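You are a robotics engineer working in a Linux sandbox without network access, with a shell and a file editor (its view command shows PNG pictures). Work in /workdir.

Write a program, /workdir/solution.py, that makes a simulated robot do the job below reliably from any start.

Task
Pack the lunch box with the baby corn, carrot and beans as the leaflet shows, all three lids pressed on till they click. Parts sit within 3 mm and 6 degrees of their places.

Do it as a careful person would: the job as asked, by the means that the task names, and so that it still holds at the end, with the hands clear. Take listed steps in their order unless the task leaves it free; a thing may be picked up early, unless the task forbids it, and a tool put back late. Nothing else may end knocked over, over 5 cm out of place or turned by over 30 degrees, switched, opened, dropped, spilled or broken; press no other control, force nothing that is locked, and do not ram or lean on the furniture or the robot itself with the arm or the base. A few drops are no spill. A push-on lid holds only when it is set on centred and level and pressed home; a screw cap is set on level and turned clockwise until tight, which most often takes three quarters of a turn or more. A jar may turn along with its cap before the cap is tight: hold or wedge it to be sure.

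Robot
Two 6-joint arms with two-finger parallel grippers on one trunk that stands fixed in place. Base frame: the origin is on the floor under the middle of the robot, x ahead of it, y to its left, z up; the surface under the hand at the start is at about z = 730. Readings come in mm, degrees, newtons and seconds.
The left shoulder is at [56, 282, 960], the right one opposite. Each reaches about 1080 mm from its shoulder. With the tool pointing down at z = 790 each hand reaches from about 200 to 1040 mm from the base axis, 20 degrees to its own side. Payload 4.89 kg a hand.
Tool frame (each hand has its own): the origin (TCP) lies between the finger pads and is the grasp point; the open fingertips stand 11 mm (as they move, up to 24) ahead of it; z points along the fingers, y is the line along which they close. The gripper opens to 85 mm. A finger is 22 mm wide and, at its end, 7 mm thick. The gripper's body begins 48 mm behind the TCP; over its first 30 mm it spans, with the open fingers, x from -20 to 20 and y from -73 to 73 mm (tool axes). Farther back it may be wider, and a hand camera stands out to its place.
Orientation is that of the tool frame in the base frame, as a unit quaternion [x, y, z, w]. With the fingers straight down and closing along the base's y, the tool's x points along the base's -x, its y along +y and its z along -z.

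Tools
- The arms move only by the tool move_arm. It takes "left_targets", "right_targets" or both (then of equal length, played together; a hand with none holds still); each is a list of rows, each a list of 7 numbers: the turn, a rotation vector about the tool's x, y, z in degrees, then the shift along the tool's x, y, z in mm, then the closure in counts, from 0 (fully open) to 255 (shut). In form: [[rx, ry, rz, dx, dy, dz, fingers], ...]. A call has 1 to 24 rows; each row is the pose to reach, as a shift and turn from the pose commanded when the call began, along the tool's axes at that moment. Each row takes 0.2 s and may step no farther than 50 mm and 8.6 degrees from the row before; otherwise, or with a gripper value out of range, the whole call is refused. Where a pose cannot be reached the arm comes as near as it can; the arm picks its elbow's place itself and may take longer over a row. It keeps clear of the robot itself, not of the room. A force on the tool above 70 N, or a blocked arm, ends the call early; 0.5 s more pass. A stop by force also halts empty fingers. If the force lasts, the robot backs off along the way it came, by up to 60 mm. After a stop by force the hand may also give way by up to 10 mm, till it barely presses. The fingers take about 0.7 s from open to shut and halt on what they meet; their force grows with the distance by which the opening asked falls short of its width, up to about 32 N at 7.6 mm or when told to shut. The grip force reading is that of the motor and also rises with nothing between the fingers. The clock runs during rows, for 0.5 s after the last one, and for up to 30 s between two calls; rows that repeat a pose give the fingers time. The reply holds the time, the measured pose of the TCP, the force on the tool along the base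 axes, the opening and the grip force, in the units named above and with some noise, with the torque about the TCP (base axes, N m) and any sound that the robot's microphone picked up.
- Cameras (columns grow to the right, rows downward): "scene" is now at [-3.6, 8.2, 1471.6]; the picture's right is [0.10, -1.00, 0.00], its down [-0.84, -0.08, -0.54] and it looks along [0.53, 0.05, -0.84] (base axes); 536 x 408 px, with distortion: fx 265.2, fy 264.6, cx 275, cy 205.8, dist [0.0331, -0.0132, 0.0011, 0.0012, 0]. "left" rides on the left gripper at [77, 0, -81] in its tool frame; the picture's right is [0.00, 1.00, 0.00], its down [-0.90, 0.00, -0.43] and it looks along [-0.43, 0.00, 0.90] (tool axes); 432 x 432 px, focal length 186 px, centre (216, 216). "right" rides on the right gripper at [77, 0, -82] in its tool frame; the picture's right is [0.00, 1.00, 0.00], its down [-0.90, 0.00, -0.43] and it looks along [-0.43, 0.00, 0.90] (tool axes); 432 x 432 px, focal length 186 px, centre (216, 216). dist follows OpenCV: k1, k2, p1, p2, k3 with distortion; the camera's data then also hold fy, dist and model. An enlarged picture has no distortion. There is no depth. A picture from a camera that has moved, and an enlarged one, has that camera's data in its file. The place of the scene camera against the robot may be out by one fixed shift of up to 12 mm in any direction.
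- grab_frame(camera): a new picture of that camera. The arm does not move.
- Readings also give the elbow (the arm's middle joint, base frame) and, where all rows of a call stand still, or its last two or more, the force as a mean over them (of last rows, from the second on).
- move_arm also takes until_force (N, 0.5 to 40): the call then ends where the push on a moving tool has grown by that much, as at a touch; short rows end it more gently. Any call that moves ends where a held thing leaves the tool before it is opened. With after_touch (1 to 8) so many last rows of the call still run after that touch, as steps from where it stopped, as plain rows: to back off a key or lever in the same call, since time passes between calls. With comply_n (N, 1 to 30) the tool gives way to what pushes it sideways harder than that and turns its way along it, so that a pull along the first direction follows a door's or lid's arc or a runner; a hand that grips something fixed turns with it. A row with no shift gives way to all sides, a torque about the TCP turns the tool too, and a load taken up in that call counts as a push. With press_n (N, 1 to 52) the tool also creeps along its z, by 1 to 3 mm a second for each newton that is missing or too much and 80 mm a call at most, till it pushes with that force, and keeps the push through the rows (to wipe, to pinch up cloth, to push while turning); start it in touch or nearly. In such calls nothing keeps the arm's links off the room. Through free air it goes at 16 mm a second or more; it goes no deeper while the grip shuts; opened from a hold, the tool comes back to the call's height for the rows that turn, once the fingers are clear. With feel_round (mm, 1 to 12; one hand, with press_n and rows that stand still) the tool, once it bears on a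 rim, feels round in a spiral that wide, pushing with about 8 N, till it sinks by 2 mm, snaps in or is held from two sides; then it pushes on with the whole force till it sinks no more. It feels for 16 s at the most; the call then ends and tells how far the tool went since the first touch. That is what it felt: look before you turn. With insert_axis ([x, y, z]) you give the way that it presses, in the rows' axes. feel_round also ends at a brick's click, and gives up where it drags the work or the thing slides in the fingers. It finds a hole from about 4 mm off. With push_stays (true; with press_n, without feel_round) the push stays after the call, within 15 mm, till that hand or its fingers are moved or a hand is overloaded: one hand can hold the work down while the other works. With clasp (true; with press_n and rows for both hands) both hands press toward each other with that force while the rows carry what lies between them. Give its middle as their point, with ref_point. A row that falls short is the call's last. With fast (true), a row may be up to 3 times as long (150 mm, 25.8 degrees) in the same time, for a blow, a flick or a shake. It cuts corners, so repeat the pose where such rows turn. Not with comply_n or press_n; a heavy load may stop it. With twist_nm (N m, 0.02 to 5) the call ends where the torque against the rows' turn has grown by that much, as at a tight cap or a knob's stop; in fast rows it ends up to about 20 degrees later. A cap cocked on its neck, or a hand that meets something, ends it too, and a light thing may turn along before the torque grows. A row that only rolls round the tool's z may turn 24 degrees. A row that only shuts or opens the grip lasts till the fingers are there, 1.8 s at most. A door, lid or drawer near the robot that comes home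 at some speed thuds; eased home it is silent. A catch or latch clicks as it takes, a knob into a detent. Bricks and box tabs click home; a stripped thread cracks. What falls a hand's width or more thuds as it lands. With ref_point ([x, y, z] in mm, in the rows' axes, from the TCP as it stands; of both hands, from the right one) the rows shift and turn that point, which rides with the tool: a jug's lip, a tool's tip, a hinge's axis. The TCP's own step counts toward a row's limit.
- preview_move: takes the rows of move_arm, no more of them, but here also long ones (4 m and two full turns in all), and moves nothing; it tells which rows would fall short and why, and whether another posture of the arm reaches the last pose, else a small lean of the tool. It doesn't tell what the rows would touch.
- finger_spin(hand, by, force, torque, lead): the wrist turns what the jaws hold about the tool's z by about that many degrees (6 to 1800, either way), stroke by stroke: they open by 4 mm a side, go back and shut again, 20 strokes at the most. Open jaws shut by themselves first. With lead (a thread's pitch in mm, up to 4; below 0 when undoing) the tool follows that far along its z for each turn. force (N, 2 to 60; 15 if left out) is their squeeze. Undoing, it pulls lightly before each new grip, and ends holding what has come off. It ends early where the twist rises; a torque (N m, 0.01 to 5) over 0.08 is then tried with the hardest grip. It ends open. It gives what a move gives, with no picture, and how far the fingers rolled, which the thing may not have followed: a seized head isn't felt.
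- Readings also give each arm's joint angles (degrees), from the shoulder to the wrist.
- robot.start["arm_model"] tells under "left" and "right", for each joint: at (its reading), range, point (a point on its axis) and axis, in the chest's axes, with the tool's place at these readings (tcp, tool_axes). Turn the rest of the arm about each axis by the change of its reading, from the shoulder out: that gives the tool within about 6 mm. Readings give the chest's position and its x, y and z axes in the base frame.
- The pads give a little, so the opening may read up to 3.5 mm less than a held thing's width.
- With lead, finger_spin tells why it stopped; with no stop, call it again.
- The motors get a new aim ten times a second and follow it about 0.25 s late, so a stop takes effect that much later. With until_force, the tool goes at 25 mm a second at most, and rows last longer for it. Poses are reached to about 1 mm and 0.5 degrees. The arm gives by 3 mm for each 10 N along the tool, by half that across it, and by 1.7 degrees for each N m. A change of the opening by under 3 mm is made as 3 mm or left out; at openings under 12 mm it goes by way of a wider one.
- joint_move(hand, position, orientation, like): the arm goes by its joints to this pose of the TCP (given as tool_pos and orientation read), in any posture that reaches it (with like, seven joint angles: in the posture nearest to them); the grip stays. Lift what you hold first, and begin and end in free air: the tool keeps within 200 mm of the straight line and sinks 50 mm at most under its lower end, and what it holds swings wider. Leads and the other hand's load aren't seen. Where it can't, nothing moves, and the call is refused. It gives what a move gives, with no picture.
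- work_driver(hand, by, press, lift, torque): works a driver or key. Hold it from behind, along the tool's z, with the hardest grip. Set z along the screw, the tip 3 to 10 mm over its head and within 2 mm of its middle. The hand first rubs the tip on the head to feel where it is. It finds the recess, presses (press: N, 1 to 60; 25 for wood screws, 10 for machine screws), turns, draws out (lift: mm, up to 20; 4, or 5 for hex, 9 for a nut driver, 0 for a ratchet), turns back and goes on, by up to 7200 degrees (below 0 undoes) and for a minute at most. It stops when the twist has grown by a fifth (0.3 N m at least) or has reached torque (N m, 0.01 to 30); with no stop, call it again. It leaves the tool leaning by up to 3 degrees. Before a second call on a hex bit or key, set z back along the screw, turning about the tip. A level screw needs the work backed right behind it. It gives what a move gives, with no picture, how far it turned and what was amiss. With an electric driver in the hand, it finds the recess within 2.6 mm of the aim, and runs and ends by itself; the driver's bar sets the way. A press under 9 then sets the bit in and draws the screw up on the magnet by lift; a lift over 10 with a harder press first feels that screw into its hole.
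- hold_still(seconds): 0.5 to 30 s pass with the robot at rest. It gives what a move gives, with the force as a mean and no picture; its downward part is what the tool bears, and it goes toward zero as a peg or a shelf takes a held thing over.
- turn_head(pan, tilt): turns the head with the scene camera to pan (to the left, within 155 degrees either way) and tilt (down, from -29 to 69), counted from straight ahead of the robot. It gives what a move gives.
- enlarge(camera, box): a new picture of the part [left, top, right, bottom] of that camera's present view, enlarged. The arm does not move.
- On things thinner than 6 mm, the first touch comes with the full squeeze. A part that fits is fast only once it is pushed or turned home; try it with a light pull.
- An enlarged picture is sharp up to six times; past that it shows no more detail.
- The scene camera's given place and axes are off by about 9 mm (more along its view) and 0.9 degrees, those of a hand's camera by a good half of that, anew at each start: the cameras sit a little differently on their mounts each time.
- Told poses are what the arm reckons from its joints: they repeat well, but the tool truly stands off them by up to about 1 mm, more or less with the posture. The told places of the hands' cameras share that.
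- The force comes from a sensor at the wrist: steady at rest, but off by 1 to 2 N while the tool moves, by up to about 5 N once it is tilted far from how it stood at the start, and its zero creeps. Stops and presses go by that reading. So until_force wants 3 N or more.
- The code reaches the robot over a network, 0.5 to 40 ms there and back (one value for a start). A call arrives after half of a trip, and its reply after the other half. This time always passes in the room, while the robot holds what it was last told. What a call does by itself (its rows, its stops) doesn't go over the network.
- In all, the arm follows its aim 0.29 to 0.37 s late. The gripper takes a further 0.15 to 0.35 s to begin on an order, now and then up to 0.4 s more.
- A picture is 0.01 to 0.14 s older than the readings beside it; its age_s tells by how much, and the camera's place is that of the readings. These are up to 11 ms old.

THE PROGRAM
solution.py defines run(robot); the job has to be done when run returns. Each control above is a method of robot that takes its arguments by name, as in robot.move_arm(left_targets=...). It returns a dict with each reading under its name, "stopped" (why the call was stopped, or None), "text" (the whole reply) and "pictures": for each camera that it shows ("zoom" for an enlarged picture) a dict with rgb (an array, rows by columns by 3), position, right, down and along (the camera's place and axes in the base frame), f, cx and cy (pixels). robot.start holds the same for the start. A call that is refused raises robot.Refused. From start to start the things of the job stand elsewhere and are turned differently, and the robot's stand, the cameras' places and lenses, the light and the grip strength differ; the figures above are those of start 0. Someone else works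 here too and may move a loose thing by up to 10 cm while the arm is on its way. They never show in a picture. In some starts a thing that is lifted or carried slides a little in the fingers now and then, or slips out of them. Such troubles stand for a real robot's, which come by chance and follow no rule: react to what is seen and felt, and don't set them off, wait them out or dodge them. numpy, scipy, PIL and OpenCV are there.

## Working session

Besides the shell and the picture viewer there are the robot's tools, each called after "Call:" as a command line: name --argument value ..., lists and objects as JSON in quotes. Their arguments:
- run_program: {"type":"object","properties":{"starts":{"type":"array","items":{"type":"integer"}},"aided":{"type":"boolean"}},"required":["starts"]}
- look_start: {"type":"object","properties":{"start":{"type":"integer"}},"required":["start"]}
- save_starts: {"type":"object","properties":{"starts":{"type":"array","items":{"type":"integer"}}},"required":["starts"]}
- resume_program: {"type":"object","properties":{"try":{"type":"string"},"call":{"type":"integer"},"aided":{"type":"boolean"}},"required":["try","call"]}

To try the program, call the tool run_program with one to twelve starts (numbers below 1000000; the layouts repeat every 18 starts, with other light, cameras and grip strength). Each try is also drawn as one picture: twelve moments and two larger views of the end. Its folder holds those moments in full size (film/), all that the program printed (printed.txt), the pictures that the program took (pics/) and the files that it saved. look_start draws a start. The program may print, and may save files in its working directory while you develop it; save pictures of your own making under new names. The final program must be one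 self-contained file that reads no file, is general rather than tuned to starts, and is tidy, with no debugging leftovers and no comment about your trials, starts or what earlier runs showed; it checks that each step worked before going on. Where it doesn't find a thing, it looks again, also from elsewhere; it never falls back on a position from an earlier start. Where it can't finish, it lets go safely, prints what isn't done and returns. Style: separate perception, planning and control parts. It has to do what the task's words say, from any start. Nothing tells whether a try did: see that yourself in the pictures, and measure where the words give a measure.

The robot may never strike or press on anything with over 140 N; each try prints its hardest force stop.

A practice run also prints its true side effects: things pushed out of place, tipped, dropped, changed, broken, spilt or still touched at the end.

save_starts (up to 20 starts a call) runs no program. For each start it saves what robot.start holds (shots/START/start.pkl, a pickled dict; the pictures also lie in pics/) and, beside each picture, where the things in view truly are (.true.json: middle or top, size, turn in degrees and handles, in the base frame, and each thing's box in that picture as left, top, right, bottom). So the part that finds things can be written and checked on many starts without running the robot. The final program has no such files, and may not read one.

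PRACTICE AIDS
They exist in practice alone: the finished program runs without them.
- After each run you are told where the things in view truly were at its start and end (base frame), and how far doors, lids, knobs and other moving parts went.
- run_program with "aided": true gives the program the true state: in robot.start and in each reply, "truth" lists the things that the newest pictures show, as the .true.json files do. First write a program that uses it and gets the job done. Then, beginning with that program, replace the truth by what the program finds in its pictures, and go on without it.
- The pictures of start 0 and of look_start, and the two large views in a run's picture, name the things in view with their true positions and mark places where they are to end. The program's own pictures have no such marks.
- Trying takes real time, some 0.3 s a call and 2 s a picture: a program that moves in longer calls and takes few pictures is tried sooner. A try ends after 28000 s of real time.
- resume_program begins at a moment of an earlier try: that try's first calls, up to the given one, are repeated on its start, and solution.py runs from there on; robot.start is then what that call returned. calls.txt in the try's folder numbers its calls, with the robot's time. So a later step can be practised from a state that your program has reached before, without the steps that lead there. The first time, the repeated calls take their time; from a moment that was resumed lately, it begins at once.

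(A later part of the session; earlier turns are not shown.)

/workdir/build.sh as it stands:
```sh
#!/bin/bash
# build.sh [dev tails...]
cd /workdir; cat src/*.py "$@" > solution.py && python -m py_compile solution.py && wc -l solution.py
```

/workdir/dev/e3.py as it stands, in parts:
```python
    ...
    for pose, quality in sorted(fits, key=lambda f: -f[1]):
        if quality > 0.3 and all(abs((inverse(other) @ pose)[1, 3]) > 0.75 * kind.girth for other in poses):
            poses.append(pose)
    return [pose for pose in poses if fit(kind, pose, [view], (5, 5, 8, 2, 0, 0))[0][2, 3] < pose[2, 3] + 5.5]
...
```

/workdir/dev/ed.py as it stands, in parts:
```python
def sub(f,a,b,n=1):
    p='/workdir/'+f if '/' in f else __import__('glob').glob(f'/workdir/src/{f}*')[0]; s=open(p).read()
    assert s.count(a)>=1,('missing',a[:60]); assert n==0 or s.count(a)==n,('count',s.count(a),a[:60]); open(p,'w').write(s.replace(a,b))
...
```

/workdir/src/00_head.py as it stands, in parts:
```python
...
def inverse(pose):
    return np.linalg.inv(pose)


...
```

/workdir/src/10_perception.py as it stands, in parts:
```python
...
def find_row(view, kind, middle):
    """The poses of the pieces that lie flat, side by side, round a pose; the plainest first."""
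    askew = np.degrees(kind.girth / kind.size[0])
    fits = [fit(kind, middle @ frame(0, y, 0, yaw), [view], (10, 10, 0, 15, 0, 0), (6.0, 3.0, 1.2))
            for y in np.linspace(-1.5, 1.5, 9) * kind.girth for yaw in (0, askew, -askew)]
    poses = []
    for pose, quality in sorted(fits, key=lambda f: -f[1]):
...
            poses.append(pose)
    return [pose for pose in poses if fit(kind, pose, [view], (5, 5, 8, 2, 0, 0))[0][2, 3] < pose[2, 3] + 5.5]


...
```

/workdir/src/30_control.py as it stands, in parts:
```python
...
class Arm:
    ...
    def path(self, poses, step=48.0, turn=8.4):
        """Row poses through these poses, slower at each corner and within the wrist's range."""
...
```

```bash
cd /workdir && cat src/40_task*
```

```text
# -------------------------------------------------------------------------------------- task

GOOD_FIT, FAIR_FIT = 0.55, 0.42
MOST_SETBACKS = 5


class Scout:
    """Takes the cameras to where they see things, and keeps the layout up to date."""

    def __init__(self, robot, arms):
        self.robot, self.arms = robot, arms
        self.layout = Layout()
        self.searches = 0

    def sight_box(self):
        """The box's rough pose as the head sees it, turning if it has to."""
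        for pan in (None, 0, 25, -25):
            if pan is not None:
                self.arms.park()
                self.robot.turn_head(pan=pan, tilt=52)
            picture = self.robot.grab_frame(camera="scene")["pictures"]["scene"]
            view = View(picture, camera_pose(picture), frame(), rough_balance(picture))
            for box in detect_broad([view], BOX, frame(600, 0, BOX.resting_z), 450):
                return at_height(box, BOX.resting_z)
        raise Setback("the lunch box is not to be seen")

    def calibrate_camera(self, arm):
        """Finds the colour cast and the true mount of a hand's camera by looking at the box."""
        stations = [(-35, 85, 990, 0), (-35, -85, 990, 0), (0, -77, 880, 90),
                    (-40, 0, 870, 0), (0, 77, 880, -90), (35, 0, 990, -170)]
        for _ in range(3):
            box, views = self.layout.box, []
            for x, y, z, yaw in stations:
                camera = frame(box[0, 3] + x, box[1, 3] + y * arm.sign, z, yaw * arm.sign)
                arm.travel(camera @ frame(-CAMERA_SPOT[0]), width=FULL_OPENING)
                if not views:
                    wide = arm.view()
                    box = at_height(next(iter(detect_broad([wide], BOX, box, 150)), box), BOX.resting_z)
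                    arm.gains = arm.gains * white_balance([wide], box)
                views.append(arm.view(surroundings(BOX, box)))
            mount, box, quality = calibrate(views, arm.told_mount, box)
            if quality > GOOD_FIT:
                arm.mount, self.layout.box = mount, face_box(views, box)
                return
            self.arms.park()
            self.layout.box = self.sight_box()
        raise Setback(f"the {arm.side} camera could not be calibrated")

    def overlook(self, arm):
        """Two views, from high above, of this arm's half of the table; each search stands elsewhere."""
        x, y, z = [(30, 250, 1070), (60, 120, 1040), (-20, 330, 1040)][self.searches % 3]
        station = frame(x, y * arm.sign, z - BOX.resting_z) @ frame(*self.layout.box[:3, 3])
        self.arms.use(arm).travel(station, width=FULL_OPENING)
        return [arm.view(apply(at_height(station, BOARD_Z) @ frame(0, side * 110), slab(440, 340, 0, 0)))
                for side in (1, -1)]

    def sightings(self, arm, views, kind):
        """Things like this kind in these views, each with how well an enlarged picture fits it."""
        found, spread = [], (20, 20, 0, *kind.spread[1:])
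        for view in views:
            around = frame(self.layout.box[0, 3] + 40, view.camera[1, 3], kind.resting_z)
            for rough in detect(view, kind, around, 330, 6):
                if all(apart(rough, pose) > 15 for pose, _ in found):
                    pose, quality = recognise(kind, rough, [view], spread)
                    if quality > GOOD_FIT:
                        closer = arm.view(surroundings(kind, pose))
                        found.append(recognise(kind, levelled(pose), [closer], spread))
        return found

    def note(self, kind, sightings):
        """Takes the best sightings as the loose things of this kind."""
        layout = self.layout
        layout.loose = [thing for thing in layout.loose if thing.kind is not kind]
        packed, loose = [layout.part_at(place) for place in layout.filled(kind)], []
        for pose, quality in sorted(sightings, key=lambda sighting: -sighting[1]):
            if (quality > 0.45 and layout.beyond_board(pose[:3, 3]) < 150
                    and all(apart(pose, thing.pose) > 15 for thing in packed + loose)):
                loose.append(Thing(kind, pose))
        layout.loose += loose[:layout.wanted(kind)]

    def survey(self):
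        """Calibrates both cameras, and finds the board and all that is laid out."""
        layout, views = self.layout, []
        layout.box = self.sight_box()
        sightings = {place.kind: [] for place in LEAFLET}
        for arm in (self.arms.right, self.arms.left):
            self.calibrate_camera(self.arms.use(arm))
            views += self.overlook(arm)
            for kind, found in sightings.items():
                found += self.sightings(arm, views[-2:], kind)
        boards = detect_broad(views, BOARD, at_height(layout.box, (TABLE_Z + BOARD_Z) / 2), 200)
        if not boards:
            raise Setback("the board is not to be seen")
        layout.board = boards[0]
        for kind, found in sightings.items():
            self.note(kind, found)
        layout.holders = [(at_height(levelled(thing.pose), thing.kind.resting_z), thing.kind.holder)
                          for thing in layout.loose]

    def search(self, kind):
        self.searches += 1
        arms = self.arms.active, self.arms.idle
        self.note(kind, [found for arm in arms for found in self.sightings(arm, self.overlook(arm), kind)])

    def choose(self, place):
        """The loose thing that is to go to this place."""
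        for searched in (False, True):
            if searched:
                self.search(place.kind)
            things = [thing for thing in self.layout.loose if thing.kind is place.kind]
            if things:
                return min(things, key=lambda thing: apart(thing.pose, self.layout.target(place)))
        raise Setback(f"no {place.kind.name} is to be seen")

    def arm_for(self, pose):
        """The arm on that side; near the middle, the one that is at work already."""
        side = pose[1, 3] - self.layout.box[1, 3] / 2 + 60 * self.arms.active.sign
        return self.arms.use(self.arms.left if side > 0 else self.arms.right)

    def above(self, arm, thing):
        """The pose from which a hand looks down on a thing that it is about to take."""
        centre = at_height(levelled(thing.pose), max(CRUISE_Z, thing.pose[2, 3] + 85))
        hands = [centre @ frame(yaw=yaw) for yaw in range(0, 360, 20 if thing.kind.round else 180)]
        return min(hands, key=lambda hand: arm.strain(hand)
                   + max(self.layout.beyond_board(apply(hand, CAMERA_SPOT)), 0) / 100)

    def sight(self, arm, thing):
        """Looks for a loose thing at and round its place; gives the view that shows it, if any."""
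        def unclaimed(pose):
            return all(apart(pose, other.pose) > np.clip(apart(pose, thing.pose), 4, 15)
                       for other in self.layout.things(but=thing) if other.kind is kind)

        kind = thing.kind
        roughs = sorted(detect(arm.view(), kind, thing.pose, 130, 4), key=lambda rough: apart(rough, thing.pose))
        for rough in filter(unclaimed, roughs + [levelled(thing.pose)]):
            view = arm.view(surroundings(kind, rough))
            pose, quality = recognise(kind, rough, [view])
            if quality > GOOD_FIT and unclaimed(pose):
                thing.pose = pose
                return view
        return None

    def inspect(self, thing):
        """Measures a loose thing from two places; gives the arm that is over it then."""
        kind, layout, arm = thing.kind, self.layout, self.arm_for(thing.pose)
        earlier = None
        for x, y, z in [(30, 70, 45), (0, 0, 0), (40, -50, 45), (80, 20, 10), (0, 50, 20)]:
            hand = self.above(arm, thing)
            inward = np.copysign(1, (inverse(hand) @ layout.board)[1, 3])
            arm.travel(hand @ frame(x, y * inward, z), width=FULL_OPENING)
            if earlier:
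                views = [earlier, arm.view(surroundings(kind, thing.pose))]
                pose, quality = max(fit(kind, thing.pose, views), recognise(kind, levelled(thing.pose), views),
                                    key=lambda f: f[1])
                if quality > GOOD_FIT:
                    thing.pose = rested(kind, pose)
                    return arm
            earlier = self.sight(arm, thing) or earlier
        layout.loose.remove(thing)
        raise Setback(f"the {kind.name} is not where it was")

    def check_hold(self, arm):
        """Measures how far along the fingers the held thing sits; tells whether it sits well."""
        held = arm.held
        view = arm.view(surroundings(held.kind, arm.pose @ held.pose))
        spread = (10, 0.5, 0, 0.5 * (not held.kind.round), 0, 0)
        pose, quality = fit(held.kind, view.carrier @ held.pose, [view], spread)
        held.pose = inverse(view.carrier) @ pose
        return quality > FAIR_FIT and well_held(held)

    def measure(self, kind, pose):
        """Where a level thing stands that is expected at this pose, or None if it is not there."""
        arm = self.arms.active
        view = arm.view(surroundings(kind, pose))
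        if arm.held:
            view.hide(surroundings(arm.held.kind, view.carrier @ arm.held.pose, 2))
        pose, quality = fit(kind, pose, [view], (10, 10, 0, 0 if kind.round else 5, 0, 0))
        return pose if quality > FAIR_FIT else None

    def find_box(self):
        """Looks for the box from high up, with a hand that is free."""
        layout, worker = self.layout, self.arms.active
        arm = self.arms.use(self.arms.idle if worker.held else worker)
        for side in (0, 1, -1):
            arm.travel(frame(layout.box[0, 3] + 50, layout.box[1, 3] + 70 * side, 1020), width=FULL_OPENING)
            boxes = detect_broad([arm.view()], layout.shell, layout.box, 130)
            if boxes:
                box = at_height(boxes[0], BOX.resting_z)
                layout.box = box if box[:3, 0] @ layout.box[:3, 0] > 0 else box @ HALF_TURN
                break
        self.arms.use(worker)

    def check_base(self, place):
        """Measures where the box stands now, and the part in it that takes this one."""
        layout = self.layout
        box = self.measure(layout.shell, layout.box)
        if box is None:
            self.find_box()
            raise Setback("the box is not where it was")
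        layout.box = box
        if place.base:
            base = self.measure(place.base.kind, layout.part_at(place.base).pose)
            if base is None:
                raise Setback(f"the {place.base.kind.name} is not where it was")
            layout.pack(place.base, base)

    def look_down_on(self, kind, target):
        """Takes the camera to one place above a target after another."""
        arm = self.arms.active
        above = arm.handiest(at_height(target, max(CRUISE_Z, target[2, 3] + 0.7 * kind.size[0])))
        for shift in [(50, 0, 0), (75, 12, 25), (45, -12, 45)]:
            arm.travel(above @ frame(*shift), width=FULL_OPENING)
            yield arm

    def check_part(self, place):
        """Makes sure that a part that was guided in sits at its place."""
        layout, kind = self.layout, place.kind
        for _ in self.look_down_on(kind, layout.target(place)):
            if not place.base:
                self.check_base(place)
            pose = self.measure(kind, layout.target(place))
            if pose is not None:
                layout.pack(place, pose)
                if misfit(layout.error(place)) < 1 + place.clicks:
                    return
        layout.unpack(place)
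        raise Setback(f"the {kind.name} is not at its place")

    def check_row(self, kind):
        """Measures how the pieces of a row lie, and makes sure that all are there."""
        layout = self.layout
        places = layout.filled(kind)
        for arm in self.look_down_on(kind, layout.middle(kind)):
            self.check_base(places[0])
            middle = layout.middle(kind)
            poses = find_row(arm.view(surroundings(kind, middle, 2 * kind.girth)), kind, middle)[:len(places)]
            if len(poses) == len(places):
                break
        found = sorted(places[:len(poses)], key=lambda place: layout.target(place)[:3, 3] @ middle[:3, 1])
        for place, pose in zip(found, sorted(poses, key=lambda pose: pose[:3, 3] @ middle[:3, 1])):
            layout.pack(place, pose)
        for place in places[len(poses):]:
            layout.unpack(place)
        if len(poses) < len(places):
            raise Setback(f"a {kind.name} does not lie in its row")


class Packer:
    """Works through the leaflet."""

    def __init__(self, robot):
        self.arms = Arms(robot)
        self.scout = Scout(robot, self.arms)
        self.layout = self.scout.layout
        self.checked = set()

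    def left_to_do(self):
        self.checked &= set(self.layout.packed)
        return [place for place in LEAFLET if place not in self.checked]

    def goal(self, arm, place, hold):
        """The best pose of the hand that has a thing, held like this, at its place, and its cost."""
        hands = [self.layout.target(place) @ frame(yaw=yaw) @ inverse(hold)
                 for yaw in np.arange(0, 360, place.kind.period)]
        costs = [arm.strain(hand) + apart(hand @ frame(*CAMERA_SPOT), self.layout.box) / 100 for hand in hands]
        return hands[np.argmin(costs)], min(costs)

    def choose_grasp(self, arm, thing, place):
        def cost(grasp):
            goal, effort = self.goal(arm, place, hold_of(thing, grasp.hand))
            swing = abs(arm.wrist_turn(goal) - arm.wrist_turn(grasp.hand))
            return grasp.cost + arm.strain(grasp.hand) + min(effort, 20) + swing / 400

        for grasp in sorted(plan_grasps(thing, self.layout), key=cost)[:60]:
            if cost(grasp) < np.inf and arm.can_reach(raised(grasp.hand, 70), grasp.hand):
                return grasp
        raise Setback(f"the fingers cannot get at the {thing.kind.name}")

    def fetch(self, place):
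        thing = self.scout.choose(place)
        arm = self.scout.inspect(thing)
        grasp = self.choose_grasp(arm, thing, place)
        arm.travel(raised(grasp.hand, 28), width=grasp.opening)
        if arm.probe(28, step=4, force=5) > 2:
            raise Setback(f"the fingers met something on the way to the {thing.kind.name}")
        arm.grip(grasp.girth - (4.5 if thing.kind.food else 12))
        if abs(arm.width - grasp.girth) > 1.5 + 0.15 * min(grasp.girth, 20):
            arm.grip(grasp.opening)
            raise Setback(f"the fingers missed the {thing.kind.name}")
        self.layout.loose.remove(thing)
        arm.take(Thing(thing.kind, hold_of(thing, arm.pose)))

    def lay_aside(self, arm):
        """Lays the held thing on a free part of the board."""
        held = arm.held
        for spot in islice(free_spots(Thing(held.kind, arm.aim @ held.pose), self.layout), 20):
            hand = levelled(spot @ inverse(levelled(held.pose)))
            lowest = surroundings(held.kind, hand @ held.pose, 0)[:, 2].min()
            hand = raised(hand, BOARD_Z - min(lowest, hand[2, 3] - fingertip(arm.width) - 2))
            if arm.strain(hand) < np.inf and arm.can_reach(at_height(hand, CRUISE_Z), hand):
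                arm.travel(raised(hand, 25))
                arm.probe(25.5, step=2.5)
                self.layout.loose.append(Thing(held.kind, spot))
                arm.let_go(10)
                return
        raise Setback(f"there is no room to lay the {held.kind.name} down")

    def seat(self, arm, place, goal):
        """Guides the held part down into its place."""
        hover, slack = raised(goal, place.entry + 5), 3.5 if place.clicks else 2.2
        arm.move(hover)
        arm.settle(hover)
        for radius in (0, 1.0, 1.5, 2.2):
            if radius:
                arm.rub(radius)
            arm.probe(arm.aim[2, 3] - goal[2, 3] + 1)
            if arm.pose[2, 3] - goal[2, 3] < slack:
                return
        raise Setback(f"the {place.kind.name} does not go in")

    def lower(self, arm, place, goal):
        """Takes the held piece as far down toward its place in a row as the fingers can go."""
        release = plan_release(goal, arm.width, place, self.layout)
        arm.move(at_height(release, arm.aim[2, 3]), at_height(release, max(release[2, 3] + 12, 825)))
        arm.settle(arm.aim)
        if arm.probe(arm.aim[2, 3] - release[2, 3], step=3) > 3:
            raise Setback(f"something is in the way of the {place.kind.name}")

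    def put(self, arm, place):
        if well_held(arm.held):
            vantage = levelled(self.goal(arm, place, arm.held.pose)[0]) @ frame(*place.vantage)
            arm.travel(at_height(vantage, max(vantage[2, 3], CRUISE_Z)))
        if not (well_held(arm.held) and self.scout.check_hold(arm)):
            self.lay_aside(arm)
            raise Setback(f"the {place.kind.name} has to be taken afresh")
        self.scout.check_base(place)
        goal = self.goal(arm, place, arm.held.pose)[0]
        if place.entry:
            arm.move(at_height(goal, arm.aim[2, 3]))
            self.seat(arm, place, goal)
        else:
            self.lower(arm, place, goal)
        self.layout.pack(place, self.layout.target(place))
        arm.let_go()

    def tidy(self, kind):
        """Nudges the pieces of a row till they lie at their places."""
        for nudges in range(12):
            self.scout.check_row(kind)
            stroke = plan_nudge(kind, self.layout, fussy=nudges < 5 and self.layout.wanted(kind) > 0)
            if not stroke:
                return
            self.arms.active.sweep(stroke)
        self.scout.check_row(kind)

    def press_home(self, place):
        """Presses a lid, in its middle and then toward its ends, till it clicks."""
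        arm, kind, opening = self.arms.active, place.kind, 20
        for along in (0, 0) if kind.round else (0, 0.3, -0.3):
            if arm.clicks:
                return
            top = self.layout.part_at(place).pose @ frame(along * kind.size[0], 0, kind.size[2] / 2)
            arm.travel(arm.handiest(raised(top, fingertip(opening) + 14)), width=opening)
            if arm.probe(16, step=2) > 6.5:
                break
            arm.press()
        if not arm.clicks:
            self.layout.unpack(place)
            raise Setback(f"the {kind.name} did not click")

    def check(self, place):
        if place.entry:
            self.scout.check_part(place)
        else:
            self.tidy(place.kind)

    def review(self):
        """Goes over all that is in the box once more before it is shut."""
        for place in list(self.layout.packed):
            if place is not POT_PLACE and (place.entry or place is self.layout.filled(place.kind)[0]):
                self.check(place)

    def fill(self, place):
        if place not in self.layout.packed:
            if not self.arms.active.held:
                if place is LID_PLACE:
                    self.review()
                self.fetch(place)
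            self.arms.active.clicks = 0
            self.put(self.arms.active, place)
        self.check(place)
        if place.clicks:
            self.press_home(place)
        self.checked.add(place)

    def recover(self, keep_hold):
        """Lifts the hand clear after a setback, and notes it if the load is gone."""
        arm = self.arms.active
        arm.play([arm.aim] * 3)
        if arm.held and arm.width < arm.held_width - 2:
            kind, pose = arm.held.kind, levelled(arm.pose @ arm.held.pose)
            self.layout.loose.append(Thing(kind, at_height(pose, BOARD_Z + kind.size[2] / 2)))
            arm.held = None
        arm.move(at_height(arm.aim, max(arm.aim[2, 3], CRUISE_Z)))
        if arm.held and not keep_hold:
            self.lay_aside(arm)

    def pack(self):
        self.scout.survey()
        setbacks, upset = Counter(), False
        while self.left_to_do():
            place = self.left_to_do()[0]
            try:
                if upset:
                    self.recover(keep_hold=setbacks[place] % 2)
                upset = False
                self.fill(place)
            except Setback as setback:
                setbacks[place] += 1
                upset = True
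                if setbacks[place] > MOST_SETBACKS:
                    raise
                print(f"Trying again: {setback}")

    def withdraw(self):
        """Lays down what is still held and takes the hand out of the way."""
        for step in (lambda: self.recover(keep_hold=False), self.arms.park):
            try:
                step()
            except Setback as setback:
                print(f"While withdrawing: {setback}")

    def report(self):
        undone = [place.kind.name for place in self.left_to_do()]
        undone += [f"{place.kind.name} (lies off its place)" for place in self.checked
                   if not place.clicks and misfit(self.layout.error(place)) > 1]
        print("Not done: " + ", ".join(undone) if undone else "The lunch box is packed and all three lids clicked.")


def run(robot):
    packer = Packer(robot)
    try:
        packer.pack()
    except (Setback, robot.Refused) as trouble:
        print(f"Giving up: {trouble}")
    packer.withdraw()
    packer.report()
```

```bash
cd /workdir && cat dev/logtail.py; cat dev/lg.py; cat dev/ed.py; cat sec.sh; ls runs | tail -30; ls dev
```

```text
# ===== development logging =====
import sys as _sys, pickle as _pickle, traceback as _tb, time as _time
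_L=open('log.txt','w'); _VIEWS=[]; _FITS=[]; _S={'call':0,'clock':0,'truth':None,'pic':None}
_N={'baby corn':'baby corn cob','carrot':'carrot baton','bean':'trimmed bean','chopstick':'short chopstick','box lid':'lunch box lid','box':'lunch box'}
def _r(a,n=1): return np.round(np.asarray(a,float),n).tolist()
def _log(*a): _L.write(f"[{_S['call']} {_S['clock']:.0f}s] "+' '.join(map(str,a))+'\n'); _L.flush()
def _who(d=2):
    f=_sys._getframe(d); o=[]
    while f and f.f_code.co_name not in('run','fill','pack'):
        if not f.f_code.co_name.startswith(('<','_')) and f.f_code.co_name!='play': o.append(f.f_code.co_name)
        f=f.f_back
    return '/'.join(o[::-1])
_print=print
def print(*a): _log('PRINT',*a); _print(_S['call'],*[str(x)[:90] for x in a])
class _Proxy:
    def __init__(s,r): s._r=r; s.start=r.start; s.Refused=r.Refused
    def __getattr__(s,n):
        def _f(**k):
            _S['call']+=1; r=getattr(s._r,n)(**k); _S['clock']=r.get('clock',_S['clock'])
            if r.get('pictures'): _S['truth']=r.get('truth'); _S['pic']=list(r['pictures'].values())[0]
            if n=='move_arm':
                h='left' if 'left_targets' in k else 'right'; ex=[x[:150] for x in r['text'].split('\n') if x.startswith('heard') or 'reach' in x]
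                T=frame(*r[h+'_tool_pos']); T[:3,:3]=Rotation.from_quat(r[h+'_orientation']).as_matrix()
                _log('  ',h[0],_who(),len(k[h+'_targets']),_r(coords(T@UPRIGHT)),'F',r[h+'_ft_force'],'T',r[h+'_torque'],'w',r[h+'_gripper_width'],r[h+'_gripper_force'],(r['stopped'] or '')[:75],*ex)
            elif n=='preview_move' and 'every row is in' not in r['text']: _log('   preview',r['text'][:150].replace('\n',' '))
            return r
        return _f
_view=Arm.view
def _v(s,points=None):
    v=_view(s,points); v.id=len(_VIEWS); v.truth=_S['truth']; p=dict(_S['pic']); p['rgb']=cv2.imencode('.png',p['rgb'],[cv2.IMWRITE_PNG_COMPRESSION,1])[1]
    _VIEWS.append(dict(pic=p,carrier=v.carrier,mount=s.mount,told=s.told_mount,gains=s.gains,width=s.width,truth=v.truth,who=_who(),call=_S['call'],side=s.side,held=s.held and (s.held.kind.name,s.held.pose))); return v
Arm.view=_v
def _wrap(name):
    f=globals()[name]
    def _g(kind,guess,views,*a,**k):
        p,q=f(kind,guess,views,*a,**k); w=_who()
        if 'recognise' in w or ('find_row' in w and len(a)>1) or not hasattr(views[0],'id'): return p,q
        T=[t for t in views[-1].truth or [] if t['name']==_N.get(kind.name,kind.name)]; t=min(T,key=lambda t:np.linalg.norm(p[:3,3]-t['centre'])) if T else None
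        _FITS.append(dict(f=name,kind=kind.name,guess=guess,views=[v.id for v in views],hidden=[np.packbits(v.hidden) for v in views],args=a,kw=k,pose=p,q=q,who=w,truth=t,call=_S['call']))
        if 'sightings' not in w or q>.55: _log(name,f'#{len(_FITS)-1}',w,kind.name,_r(coords(p)),'d',_r(coords(inverse(guess)@p)),'q',round(float(q),2),*(['ERR',_r(p[:3,3]-t['centre']),t['yaw'],t['tilt']] if t else []))
        return p,q
    globals()[name]=_g
_wrap('fit'); _wrap('recognise')
_cal=calibrate
def calibrate(views,mount,box):
    m,b,q=_cal(views,mount,box); _log('CAL',_r(coords(inverse(mount)@m),2),_r(coords(b),2),round(q,2)); return m,b,q
_settle=Arm.settle
def _st(s,goal,*a):
    c=_S['call']; m=coords(inverse(goal)@s.pose); _settle(s,goal,*a); _log('SETTLE',_S['call']-c,_r(m,2),_r(coords(inverse(goal)@s.pose),2))
Arm.settle=_st
_note=Scout.note
def _nt(s,kind,found):
    _note(s,kind,found); _log('NOTE',kind.name,[_r(coords(t.pose)[:4],0) for t in s.layout.loose if t.kind is kind],'of',[(_r(p[:2,3],0),round(float(q),2)) for p,q in sorted(found,key=lambda f:-f[1])])
Scout.note=_nt
_cg=Packer.choose_grasp
def _c(s,arm,thing,place):
    g=_cg(s,arm,thing,place); _log('GRASP',thing.kind.name,_r(coords(thing.pose)),'hold',_r(coords(hold_of(thing,g.hand))),g.opening,round(g.cost,1)); return g
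Packer.choose_grasp=_c
_fill=Packer.fill
def _fl(s,place):
    _log('=====',place.kind.name,_r(coords(place.pose)[:4])); r=_fill(s,place)
    _log('PLACED',place.kind.name,_r(coords(s.layout.error(place))))
Packer.fill=_fl
_pn=plan_nudge
def plan_nudge(kind,layout,fussy):
    k=_pn(kind,layout,fussy); T=[t for t in _S['truth'] or [] if t['name']==_N.get(kind.name) and apart(frame(*t['centre']),layout.middle(kind))<40]
    _log('ROW',kind.name,f'v{len(_VIEWS)-1}',[_r(coords(layout.error(p))[[0,1,3]]) for p in layout.filled(kind)],'true',[(_r(apply(inverse(layout.middle(kind)),t['centre'])),t['yaw'],t['tilt']) for t in T],*([('ROLL' if k.bears else 'PUSH'),k.opening,_r(coords(k.start)),_r(coords(k.end))] if k else [])); return k
_pr=plan_release
def plan_release(hand,*a):
    p=_pr(hand,*a); _log('RELEASE',_r(p[:3,3]-hand[:3,3])); return p
_run=run
def run(robot):
    try: _run(_Proxy(robot))
    except Exception: _log(_tb.format_exc()); _print(_tb.format_exc()[-400:])
    finally: _pickle.dump(dict(views=_VIEWS,fits=_FITS),open('log.pkl','wb')); _log('END cpu',_time.process_time())
from util import *
src(globals(),'00','05','10','20','30','40')
np.set_printoptions(precision=2,suppress=True,linewidth=200)
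KINDS={k.name:k for k in list(globals().values()) if isinstance(k,Kind)}
class Run:
    def __init__(s,d):
        s.d=d; L=load(d); s.V=L['views']; s.F=L['fits']
    def view(s,i,hidden=None):
        e=s.V[i]; p=dict(e['pic']); p['rgb']=cv2.imdecode(p['rgb'],1); v=View(p,e['carrier'],e['mount'],e['gains']); v.e=e
        if hidden is None:
            for f in finger_shapes(e['width']): v.hide(apply(e['carrier'],f))
        else: v.hidden=np.unpackbits(hidden).reshape(v.hidden.shape)
        return v
    def views(s,n): f=s.F[n]; return [s.view(i,h) for i,h in zip(f['views'],f['hidden'])]
    def show(s,n,pose=None):
        f=s.F[n]; return [overlay(globals(),v,KINDS[f['kind']],f['pose'] if pose is None else pose,f"{s.d[-7:]} #{n} {f['who'][-14:]} q{f['q']:.2f}") for v in s.views(n)]
if __name__=='__main__':
    ims=[]
    for a in sys.argv[1:]:
        if '_' in a: R=Run(a)
        elif a[0]=='v': ims.append(R.view(int(a[1:])).image)
        else: ims+=R.show(int(a))
    grid(ims,min(len(ims),4 if len(ims)>6 else 3),scale=1 if len(ims)<7 else .85)
def sub(f,a,b,n=1):
    p='/workdir/'+f if '/' in f else __import__('glob').glob(f'/workdir/src/{f}*')[0]; s=open(p).read()
    assert s.count(a)>=1,('missing',a[:60]); assert n==0 or s.count(a)==n,('count',s.count(a),a[:60]); open(p,'w').write(s.replace(a,b))
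def between(f,a,b,new):
    p='/workdir/'+f if '/' in f else __import__('glob').glob(f'/workdir/src/{f}*')[0]; s=open(p).read()
    i=s.index(a); j=s.index(b,i+1) if b else len(s); open(p,'w').write(s[:i]+new+s[j:])
#!/bin/bash
# sec.sh run from to : log lines for calls from..to, compact
awk -v a=$2 -v b=$3 '{n=substr($1,2)+0; if(n>=a&&n<=b)print}' /workdir/runs/$1/log.txt | sed -E 's/ [0-9]+s\]/]/; s/stopped in row ([0-9]+) \([a-z]+ hand\): the force on the tool changed.*/TOUCH\1/; s/-0\.0\b/0/g; s/\.0\b//g; s/, /,/g; s/  +/ /g; s/(fetch|put|finish)\///; s/\/move//' | cut -c1-${4:-170}
007_start0
008_start0
009_start0
010_start0
011_start4
012_start4
013_start4
014_start1
014_start11
014_start12
014_start17
014_start6
014_start7
015_start0
016_start2
016_start8
017_start11
017_start2
017_start4
017_start8
018_start11
019_start11
020_start11
021_start11
022_start11
023_start1
023_start11
023_start3
023_start5
023_start8
col.py
collect.py
e1.py
e2.py
e3.py
ed.py
exp_drag.py
exp_drop.py
fine.py
lg.py
logtail.py
p1.py
p2.py
p3.py
p4.py
p5.py
p6.py
p7.py
reg.py
util.py
```

```bash
cd /workdir && python - <<'E'
import sys; sys.path.insert(0,'dev')
from ed import *
sub('10','''        if quality > 0.3 and all(abs((inverse(other) @ pose)[1, 3]) > 0.75 * kind.girth for other in poses):
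            poses.append(pose)''','''        beside = [abs((inverse(other) @ pose)[1, 3]) / kind.girth for other in (middle, *poses)]
        if quality > 0.35 and beside[0] < 1.65 and min(beside[1:], default=1) > 0.75:
            poses.append(pose)''')
E
./build.sh dev/logtail.py
```

```text
1559 solution.py
```

Call:
run_program --starts '[2,4,8,11]' --aided true

```text
start 2: the program ran to its end; ended at 1282 s after 905 calls; force stops 0; side effects: none; picture: runs/024_start2/film.png
truly, at the start (base frame, mm): divider middle [597.0, -45.0, 757.0], turned 0.0 degrees; divider middle [597.0, -195.0, 757.0], turned 0.0 degrees; baby corn cob middle [642.0, 231.0, 749.0], turned 56.0 degrees; carrot baton middle [632.0, 125.0, 748.0], turned -70.0 degrees; trimmed bean middle [440.0, 259.0, 747.0], turned 2.0 degrees; baby corn cob middle [551.0, 137.0, 749.0], turned -149.0 degrees; carrot baton middle [534.0, 285.0, 747.0], turned -111.0 degrees; trimmed bean middle [377.0, 207.0, 747.0], turned 12.0 degrees; baby corn cob middle [697.0, 7.0, 737.0], turned 79.0 degrees; carrot baton middle [343.0, -81.0, 748.0], turned -68.0 degrees; trimmed bean middle [434.0, 148.0, 747.0], turned -35.0 degrees; sauce pot middle [339.0, -217.0, 753.0], turned 109.0 degrees; short chopstick middle [365.0, -395.0, 754.0], turned -90.0 degrees; short chopstick middle [405.0, -395.0, 754.0], turned -90.0 degrees; sauce pot lid middle [453.0, -370.0, 748.0], turned -90.0 degrees; lunch box lid middle [613.0, -395.0, 752.0], turned -90.0 degrees
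truly, at the end (base frame, mm): divider middle [473.0, -84.0, 761.0], turned 90.0 degrees; divider middle [474.0, -134.0, 761.0], turned -90.0 degrees; baby corn cob middle [475.0, -54.0, 753.0], turned 1.0 degrees; carrot baton middle [473.0, -94.0, 752.0], turned 0.0 degrees; trimmed bean middle [474.0, -155.0, 751.0], turned 0.0 degrees; baby corn cob middle [474.0, -35.0, 753.0], turned 0.0 degrees; carrot baton middle [474.0, -122.0, 752.0], turned -180.0 degrees; trimmed bean middle [474.0, -167.0, 751.0], turned 0.0 degrees; baby corn cob middle [473.0, -69.0, 753.0], turned 1.0 degrees; carrot baton middle [474.0, -108.0, 752.0], turned 179.0 degrees; trimmed bean middle [474.0, -141.0, 751.0], turned 0.0 degrees; sauce pot middle [474.0, -201.0, 757.0], turned 98.0 degrees; sauce pot lid middle [474.0, -201.0, 770.0], turned -145.0 degrees; lunch box lid middle [473.0, -123.0, 792.0], turned -90.0 degrees; chopstick cover middle [473.0, -123.0, 798.0], turned -90.0 degrees; lunch box middle [473.0, -123.0, 764.0], turned -90.0 degrees
642 Trying again: the fingers missed the sauce pot
744 Trying again: the box lid does not go in
759 Trying again: the box lid does not go in
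814 Trying again: stopped in row 2 (left hand): the held thing left the tool; the commanded po
905 The lunch box is packed and all three lids clicked.

start 4: the program ran to its end; ended at 850 s after 637 calls; force stops 0; side effects: none; picture: runs/024_start4/film.png
truly, at the start (base frame, mm): divider middle [547.0, 55.0, 757.0], turned 0.0 degrees; divider middle [547.0, -95.0, 757.0], turned 0.0 degrees; baby corn cob middle [537.0, 362.0, 749.0], turned 106.0 degrees; carrot baton middle [604.0, 278.0, 748.0], turned -98.0 degrees; trimmed bean middle [430.0, 394.0, 744.0], turned 96.0 degrees; baby corn cob middle [352.0, 213.0, 749.0], turned 59.0 degrees; carrot baton middle [553.0, 199.0, 748.0], turned -118.0 degrees; trimmed bean middle [630.0, 381.0, 735.0], turned -88.0 degrees; baby corn cob middle [289.0, -46.0, 749.0], turned 82.0 degrees; carrot baton middle [636.0, 135.0, 744.0], turned -116.0 degrees; trimmed bean middle [331.0, 349.0, 747.0], turned -29.0 degrees; sauce pot middle [329.0, -138.0, 753.0], turned -84.0 degrees; short chopstick middle [315.0, -295.0, 754.0], turned -90.0 degrees; short chopstick middle [355.0, -295.0, 754.0], turned -90.0 degrees; sauce pot lid middle [403.0, -270.0, 748.0], turned -90.0 degrees; lunch box lid middle [588.0, -378.0, 752.0], turned -113.0 degrees
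truly, at the end (base frame, mm): divider middle [423.0, 19.0, 761.0], turned 90.0 degrees; divider middle [423.0, -32.0, 761.0], turned -90.0 degrees; baby corn cob middle [423.0, 49.0, 753.0], turned 0.0 degrees; carrot baton middle [424.0, -21.0, 752.0], turned -179.0 degrees; trimmed bean middle [424.0, -67.0, 751.0], turned 1.0 degrees; baby corn cob middle [424.0, 67.0, 753.0], turned -1.0 degrees; carrot baton middle [424.0, 7.0, 752.0], turned -180.0 degrees; trimmed bean middle [424.0, -54.0, 751.0], turned 180.0 degrees; baby corn cob middle [425.0, 33.0, 753.0], turned 0.0 degrees; carrot baton middle [424.0, -7.0, 752.0], turned 180.0 degrees; trimmed bean middle [424.0, -41.0, 751.0], turned 0.0 degrees; sauce pot middle [422.0, -89.0, 766.0], turned -180.0 degrees; short chopstick middle [315.0, -295.0, 754.0], turned -90.0 degrees; short chopstick middle [355.0, -295.0, 754.0], turned -90.0 degrees; sauce pot lid middle [513.0, -161.0, 748.0], turned -2.0 degrees; lunch box lid middle [588.0, -378.0, 752.0], turned -113.0 degrees
99 Trying again: stopped in row 5 (right hand): the held thing left the tool; the commanded p
111 Trying again: stopped in row 5 (right hand): the held thing left the tool; the commanded p
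148 Trying again: the baby corn has to be taken afresh
258 Trying again: the carrot is not where it was
344 Trying again: the carrot has to be taken afresh
456 Trying again: the bean has to be taken afresh
527 Trying again: the sauce pot lid does not go in
542 Trying again: the sauce pot lid does not go in
573 Trying again: the sauce pot lid does not go in
591 Trying again: the sauce pot lid does not go in
624 Trying again: the sauce pot lid does not go in
630 Giving up: the sauce pot is not where it was
637 Not done: sauce pot lid, box lid, chopstick, chopstick, chopstick cover, sauce pot (lies o

start 8: the program ran to its end; ended at 802 s after 609 calls; force stops 0; side effects: none; picture: runs/024_start8/film.png
truly, at the start (base frame, mm): divider middle [697.0, 55.0, 757.0], turned 0.0 degrees; divider middle [697.0, -95.0, 757.0], turned 0.0 degrees; baby corn cob middle [724.0, 414.0, 737.0], turned 160.0 degrees; carrot baton middle [446.0, 363.0, 748.0], turned 16.0 degrees; trimmed bean middle [624.0, 337.0, 747.0], turned -79.0 degrees; baby corn cob middle [677.0, 235.0, 749.0], turned 152.0 degrees; carrot baton middle [780.0, 283.0, 746.0], turned 169.0 degrees; trimmed bean middle [536.0, 206.0, 747.0], turned 13.0 degrees; baby corn cob middle [477.0, 280.0, 749.0], turned 16.0 degrees; carrot baton middle [668.0, 25.0, 748.0], turned -85.0 degrees; trimmed bean middle [449.0, 77.0, 747.0], turned -37.0 degrees; sauce pot middle [436.0, -46.0, 753.0], turned -180.0 degrees; short chopstick middle [465.0, -295.0, 754.0], turned -90.0 degrees; short chopstick middle [505.0, -295.0, 754.0], turned -90.0 degrees; sauce pot lid middle [553.0, -270.0, 748.0], turned -90.0 degrees; lunch box lid middle [713.0, -295.0, 752.0], turned -90.0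 degrees
truly, at the end (base frame, mm): divider middle [573.0, 18.0, 761.0], turned 90.0 degrees; divider middle [573.0, -32.0, 761.0], turned -90.0 degrees; baby corn cob middle [573.0, 49.0, 753.0], turned -2.0 degrees; carrot baton middle [573.0, -7.0, 752.0], turned 3.0 degrees; trimmed bean middle [574.0, -54.0, 751.0], turned -180.0 degrees; baby corn cob middle [575.0, 66.0, 753.0], turned -2.0 degrees; carrot baton middle [574.0, -21.0, 752.0], turned -180.0 degrees; trimmed bean middle [574.0, -68.0, 751.0], turned 0.0 degrees; baby corn cob middle [573.0, 32.0, 753.0], turned 1.0 degrees; carrot baton middle [574.0, 7.0, 752.0], turned 3.0 degrees; trimmed bean middle [575.0, -42.0, 751.0], turned 0.0 degrees; sauce pot middle [574.0, -101.0, 757.0], turned -168.0 degrees; short chopstick middle [578.0, -22.0, 795.0], turned -90.0 degrees; short chopstick middle [568.0, -22.0, 795.0], turned -90.0 degrees; sauce pot lid middle [574.0, -101.0, 770.0], turned -110.0 degrees; lunch box lid middle [574.0, -22.0, 792.0], turned -90.0 degrees
609 Not done: chopstick (lies off its place), chopstick (lies off its place)

start 11: the program ran to its end; ended at 778 s after 587 calls; force stops 0; side effects: none; picture: runs/024_start11/film.png
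truly, at the start (base frame, mm): divider middle [697.0, 105.0, 757.0], turned 0.0 degrees; divider middle [697.0, -45.0, 757.0], turned 0.0 degrees; baby corn cob middle [527.0, 405.0, 749.0], turned 175.0 degrees; carrot baton middle [474.0, 195.0, 748.0], turned 136.0 degrees; trimmed bean middle [714.0, 327.0, 747.0], turned -176.0 degrees; baby corn cob middle [764.0, 278.0, 749.0], turned 26.0 degrees; carrot baton middle [655.0, 252.0, 748.0], turned -120.0 degrees; trimmed bean middle [413.0, 298.0, 735.0], turned 107.0 degrees; baby corn cob middle [717.0, 446.0, 737.0], turned -165.0 degrees; carrot baton middle [559.0, 442.0, 736.0], turned 4.0 degrees; trimmed bean middle [438.0, 10.0, 747.0], turned 28.0 degrees; sauce pot middle [790.0, 36.0, 748.0], turned 99.0 degrees; short chopstick middle [465.0, -245.0, 754.0], turned -90.0 degrees; short chopstick middle [505.0, -245.0, 754.0], turned -90.0 degrees; sauce pot lid middle [548.0, -267.0, 748.0], turned 79.0 degrees; lunch box lid middle [713.0, -245.0, 752.0], turned -90.0 degrees
truly, at the end (base frame, mm): divider middle [573.0, 70.0, 761.0], turned 90.0 degrees; divider middle [573.0, 20.0, 761.0], turned 90.0 degrees; baby corn cob middle [574.0, 85.0, 753.0], turned 0.0 degrees; carrot baton middle [573.0, 45.0, 752.0], turned -180.0 degrees; trimmed bean middle [573.0, -3.0, 751.0], turned -180.0 degrees; baby corn cob middle [573.0, 119.0, 753.0], turned -3.0 degrees; carrot baton middle [573.0, 59.0, 752.0], turned 180.0 degrees; trimmed bean middle [573.0, -15.0, 751.0], turned -180.0 degrees; baby corn cob middle [573.0, 101.0, 753.0], turned 1.0 degrees; carrot baton middle [573.0, 31.0, 752.0], turned 0.0 degrees; trimmed bean middle [573.0, 10.0, 751.0], turned 180.0 degrees; sauce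 pot middle [790.0, 36.0, 748.0], turned 99.0 degrees; short chopstick middle [465.0, -245.0, 754.0], turned -90.0 degrees; short chopstick middle [505.0, -245.0, 754.0], turned -90.0 degrees; sauce pot lid middle [548.0, -267.0, 748.0], turned 79.0 degrees; lunch box lid middle [713.0, -245.0, 752.0], turned -90.0 degrees
130 Trying again: the baby corn has to be taken afresh
180 Trying again: the baby corn has to be taken afresh
266 Trying again: the baby corn has to be taken afresh
329 Trying again: the carrot is not where it was
344 Trying again: the carrot has to be taken afresh
484 Trying again: the bean has to be taken afresh
538 Trying again: no sauce pot is to be seen
547 Trying again: no sauce pot is to be seen
556 Trying again: no sauce pot is to be seen
565 Trying again: no sauce pot is to be seen
575 Trying again: no sauce pot is to be seen
584 Giving up: no sauce pot is to be seen
587 Not done: sauce pot, sauce pot lid, box lid, chopstick, chopstick, chopstick cover
```

```bash
cd /workdir && for s in 2 4 8 11; do echo "== $s"; grep -E "PRINT|ROW|PLACED" runs/024_start$s/log.txt | sed -E 's/ [0-9]+s\]/]/; s/-0\.0\b/0/g; s/\.0\b//g; s/, /,/g' | cut -c1-230 | grep -E "PUSH|ROLL|PLACED (sauce|box|chop|div)"; done
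```

```text
== 2
[84] PLACED divider [0.1,-0.2,0,0.2,0,0]
[107] PLACED divider [0.6,-0.2,0,-0.1,0,0]
[131] ROW baby corn v61 [[-0.7,-12.7,0.2]] true [([-1.4,4.4,-0.2],0,1)] PUSH 40 [473.5,-33.1,773.8,0.1,0,0] [474.2,-18.4,773.8,-0.1,0,0]
[166] ROW baby corn v70 [[-0.4,-0.1,-0.1],[-2.3,17.6,3.6]] true [([-1.3,17.1,-0.2],0,1),([-3.3,0.1,-0.2],4,1)] ROLL 14 [468.2,-53.9,784.5,-86.5,0,0] [468.9,-65.8,784.5,-86.5,0,0]
[178] ROW baby corn v72 [[-0.3,-0.1,-0.1],[-2.3,17.5,2.9]] true [([-1.5,17.1,-0.2],0,1),([-3.5,0.1,-0.2],3,1)] ROLL 14 [468.4,-54,784.5,-87.2,0,0] [469,-65.9,784.5,-87.2,0,0]
[192] ROW baby corn v74 [[-0.3,0,-0.1],[-2.1,11.4,2.4]] true [([-1.2,16.9,-0.2],0,1),([-2.1,-6.1,-0.2],2,44)] PUSH 40 [475.3,-69,780.9,-177.7,0,0] [476.8,-82.5,780.9,179.9,0,0]
[203] ROW baby corn v76 [[-0.3,0,-0.1],[-1.7,5.4,2.8]] true [([-1.6,16.9,-0.2],0,1),([-2.6,-12.1,-0.2],3,90)] PUSH 35 [480.1,-69.7,774.3,-177.3,0,0] [481.4,-77.5,774.3,179.9,0,0]
[215] ROW baby corn v78 [[-0.3,0.1,-0.1],[-1.5,0.7,-1.3]] true [([-1.5,17.1,-0.2],0,1),([-2.4,-16.9,-0.2],-2,90)] PUSH 30 [450.2,-71.8,774.7,178.6,0,0] [451.8,-75,774.7,179.9,0,0]
[301] ROW carrot v101 [[-0.5,0.4,0],[0.9,2.5,-0.3]] true [([-1.3,13.4,0],0,0),([-0.3,-11.6,0],180,0)] PUSH 30 [473.9,-124.8,773.5,179.6,0,0] [473.1,-129.4,773.5,179.9,0,0]
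[369] ROW bean v126 [[0.3,-11.6,0.2]] true [([-0.4,0.5,0],0,0)] PUSH 40 [474.5,-140.6,778.8,0.1,0,7] [474.2,-127.8,778.8,-0.1,0,7]
[385] ROW bean v128 [[0.5,-7.3,0.2]] true [([-0.5,4.5,0],0,42)] PUSH 45 [474.7,-138.9,775.6,0,0,14] [474.3,-129.6,775.6,-0.1,0,14]
[395] ROW bean v130 [[0.5,-7.3,0.2]] true [([-0.6,4.8,0],0,42)] PUSH 50 [474.7,-136.4,775.3,0,0,14] [474.3,-127.1,775.3,-0.2,0,14]
[406] ROW bean v132 [[0.5,-7.3,0.2]] true [([-0.5,4.9,0],0,42)] PUSH 85 [474.6,-117.3,770.5,0,0,14] [474.3,-108,770.5,-0.1,0,14]
[415] ROW bean v134 [[0.5,-7.3,0.2]] true [([-0.3,5,0],0,42)] PUSH 50 [474.5,-136.7,775.3,0,0,14] [474.1,-127.4,775.3,-0.1,0,14]
[425] ROW bean v136 [[0.4,-7.3,0.2]] true [([-0.4,5,0],0,42)] PUSH 45 [474.4,-139.3,775.6,0.1,0,14] [474.1,-130,775.6,-0.1,0,14]
[433] ROW bean v138 [[0.5,-7.4,0.2]] true [([-0.3,5,0],0,42)] PUSH 85 [474.4,-115.2,768,0,0,7] [474.1,-105.8,768,-0.2,0,7]
[448] ROW bean v140 [[0.2,-2.1,0.9]] true [([-0.5,10.1,0],0,90)] PUSH 45 [469.5,-134.3,775.6,0.7,0,14] [469.5,-130.1,775.6,-0.2,0,14]
[463] ROW bean v142 [[0.3,3.6,0.7]] true [([-0.4,16.1,0],0,90)] ROLL 14 [470.8,-146.2,780.1,-89.4,0,0] [470.8,-154.6,780.1,-89.4,0,0]
[480] ROW bean v144 [[0.3,3.3,0.5]] true [([-0.4,16,0],0,90)] ROLL 14 [470.7,-146.2,780.1,-89.7,0,0] [470.8,-154.7,780.1,-89.7,0,0]
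[493] ROW bean v146 [[0.3,3.3,0.7]] true [([-0.2,14.8,0],0,90)] ROLL 14 [470.6,-146.1,780.1,-89.5,0,0] [470.6,-154.6,780.1,-89.5,0,0]
[510] ROW bean v148 [[0.3,3.3,0.6]] true [([-0.2,15.1,0],0,90)] ROLL 14 [470.6,-146.4,780.1,-89.6,0,0] [470.6,-154.9,780.1,-89.6,0,0]
[548] ROW bean v157 [[0.3,3.3,0.5],[0.6,-0.2,0.3]] true [([-0.2,-13.1,0],0,0),([-0.3,14.9,0],0,90)] ROLL 14 [470.6,-145.8,780.1,-89.6,0,0] [470.7,-154.2,780.1,-89.6,0,0]
[562] ROW bean v159 [[0.2,3.2,-0.2],[0.6,-0.2,0.3]] true [([-0.2,-12.9,0],0,0),([-0.3,15.1,0],0,90)] ROLL 14 [470.4,-146,780.1,-90.4,0,0] [470.4,-154.5,780.1,-90.4,0,0]
[575] ROW bean v161 [[0.3,3.2,0.2],[0.6,-0.2,0.3]] true [([-0.3,-12.9,0],0,0),([-0.4,15.1,0],0,90)] ROLL 14 [470.7,-146,780.1,-89.9,0,0] [470.7,-154.4,780.1,-89.9,0,0]
[590] ROW bean v163 [[0.2,-5.2,0.1],[0.5,-0.2,0.3]] true [([-0.2,-13,0],0,0),([-0.3,7,0],0,0)] PUSH 80 [474.3,-114.5,771.7,-0.1,0,7] [474.2,-107.3,771.7,-0.2,0,7]
[673] PLACED sauce pot [0.8,0.4,0,0,0,0]
[703] PLACED sauce pot lid [0.2,0.5,0,0,0,0]
[819] PLACED box lid [0.1,0.1,0,0,0,0]
[844] PLACED chopstick [-0.1,-0.4,0,0.1,0,0]
[869] PLACED chopstick [-0.7,0.2,0,-0.2,0,0]
[902] PLACED chopstick cover [-2.1,-0.4,0,0,0,0]
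== 4
[88] PLACED divider [0,-0.1,0,0,0,0]
[134] PLACED divider [-0.3,0.2,0,0.1,0,0]
[173] ROW baby corn v74 [[0.4,-13.4,0]] true [([1.2,4,-0.2],0,1)] PUSH 40 [423.1,65.7,773.8,0,0,0] [422.8,81,773.8,0,0,0]
[211] ROW baby corn v83 [[0.2,0,-1.6],[0.9,4.5,3.8]] true [([1.3,16.9,-0.2],-1,1),([1.3,-13.1,-0.2],4,44)] PUSH 35 [435.2,30.9,774.3,-176.2,0,0] [433.8,23.6,774.3,180,0,0]
[280] ROW carrot v109 [[0.6,-4.7,4]] true [([1.1,9.2,0],-176,0)] PUSH 50 [412.8,14.7,776.3,3.9,0,14] [413,22.1,776.3,-0.1,0,14]
[393] ROW bean v146 [[0.7,-10.6,0.1]] true [([1.1,1.5,0],0,0)] PUSH 40 [423.5,-38.6,778.8,0,0,7] [422.8,-26.8,778.8,0,0,7]
[408] ROW bean v148 [[0,-4.9,0.7]] true [([-0.2,7.3,0],1,42)] PUSH 45 [421.3,-35.3,775.6,0.7,0,14] [421.4,-28.4,775.6,0,0,14]
[504] PLACED sauce pot [-0.6,0.2,0,0,0,0]
== 8
[90] PLACED divider [0,-0.3,0,0.1,0,0]
[114] PLACED divider [-0.4,0.2,0,0.1,0,0]
[139] ROW baby corn v71 [[0,-13.3,-0.1]] true [([-0.5,4,-0.2],0,1)] PUSH 40 [573.7,66.7,773.8,-0.1,0,0] [573.6,82,773.8,0.1,0,0]
[174] ROW baby corn v80 [[0.4,-0.4,-1.6],[-2.5,16.1,2.8]] true [([0.4,17.1,-0.2],-1,1),([-2.6,-1.9,-0.2],3,44)] PUSH 40 [574.1,33.1,780.9,-177.2,0,0] [575.9,16.2,780.9,-180,0,0]
[192] ROW baby corn v82 [[0.4,-0.3,-1.6],[-2,10.5,2.5]] true [([0.1,16.4,-0.2],-1,1),([-1.9,-6.6,-0.2],2,1)] PUSH 40 [575.5,28.7,780.9,-177.6,0,0] [576.9,16,780.9,180,0,0]
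[210] ROW baby corn v84 [[0.4,-0.3,-1.6],[-1.3,4.5,1.7]] true [([0.4,16.2,-0.2],-1,1),([-1.6,-12.8,-0.2],2,44)] PUSH 35 [577.4,28,774.3,-178.3,0,0] [578.5,21.3,774.3,180,0,0]
[336] ROW bean v121 [[0.7,-11.3,0.2]] true [([0.4,0.8,0],0,0)] PUSH 45 [573.9,-39,778.2,0.2,0,7] [573.3,-26.5,778.2,0,0,7]
[352] ROW bean v123 [[1.6,-3.7,0]] true [([1.3,8.8,0],0,0)] PUSH 45 [575.3,-36.5,775.6,0,0,14] [573.7,-30.8,775.6,0,0,14]
[437] PLACED sauce pot [0.9,-0.2,0,0,0,0]
[474] PLACED sauce pot lid [0.3,0.1,0,0,0,0]
[524] PLACED box lid [0,0,0,0,0,0]
[551] PLACED chopstick [0.5,-0.8,0,0.3,0,0]
[577] PLACED chopstick [0.2,0.1,0,0,0,0]
[606] PLACED chopstick cover [-2.1,-0.3,0,-0.1,0,0]
== 11
[93] PLACED divider [-0.2,0.2,0,0,0,0]
[117] PLACED divider [-0.2,-0.1,0,0,0,0]
[153] ROW baby corn v74 [[0.1,-13.3,0.3]] true [([-0.3,3.9,-0.2],0,1)] PUSH 40 [573.1,116.8,773.8,0.3,0,0] [573.1,132.1,773.8,0,0,0]
[203] ROW baby corn v86 [[-0.3,0.6,-3.8],[-0.4,13.3,3.5]] true [([-0.2,-4,-0.2],4,44),([-0.2,18,-0.2],-3,1)] PUSH 40 [577.1,84.8,780.9,-176.5,0,0] [576.6,69.3,780.9,180,0,0]
[215] ROW baby corn v88 [[-0.3,0.7,-3.9],[0,7.7,4.2]] true [([-0.3,-10,-0.2],4,1),([-0.3,18,-0.2],-3,1)] PUSH 40 [581.2,82.2,775.6,-175.7,0,0] [580.5,72,775.6,-180,0,0]
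[227] ROW baby corn v90 [[-0.3,0.8,-3.8],[0.4,1,3]] true [([0.8,-16.7,-0.2],3,1),([-0.2,17.3,-0.2],-3,1)] PUSH 30 [601.2,81.2,774.7,-177,0,0] [600.6,76.7,774.7,-180,0,0]
[239] ROW baby corn v92 [[-0.3,0.7,-3.8],[0.4,0.7,1.4]] true [([0.7,-16.8,-0.2],1,1),([-0.2,17.2,-0.2],-3,1)] PUSH 30 [600.3,80.2,774.7,-178.5,0,0] [599.8,76.9,774.7,-180,0,0]
[428] ROW bean v157 [[0.8,-10.9,0.1]] true [([-0.5,0.7,0],-180,0)] PUSH 40 [574.2,12,778.8,0.1,0,7] [573.4,24,778.8,0,0,7]
[445] ROW bean v159 [[-0.4,-6.4,0]] true [([-0.3,5.8,0],-180,42)] PUSH 45 [572.9,13.8,775.6,0.1,0,14] [573.3,22.2,775.6,0,0,14]
[458] ROW bean v161 [[0,-1.7,-1.6]] true [([-0.5,10.4,0],178,42)] PUSH 45 [585.7,17.6,775.6,-1.6,0,14] [585.4,21.6,775.6,0,0,14]
```

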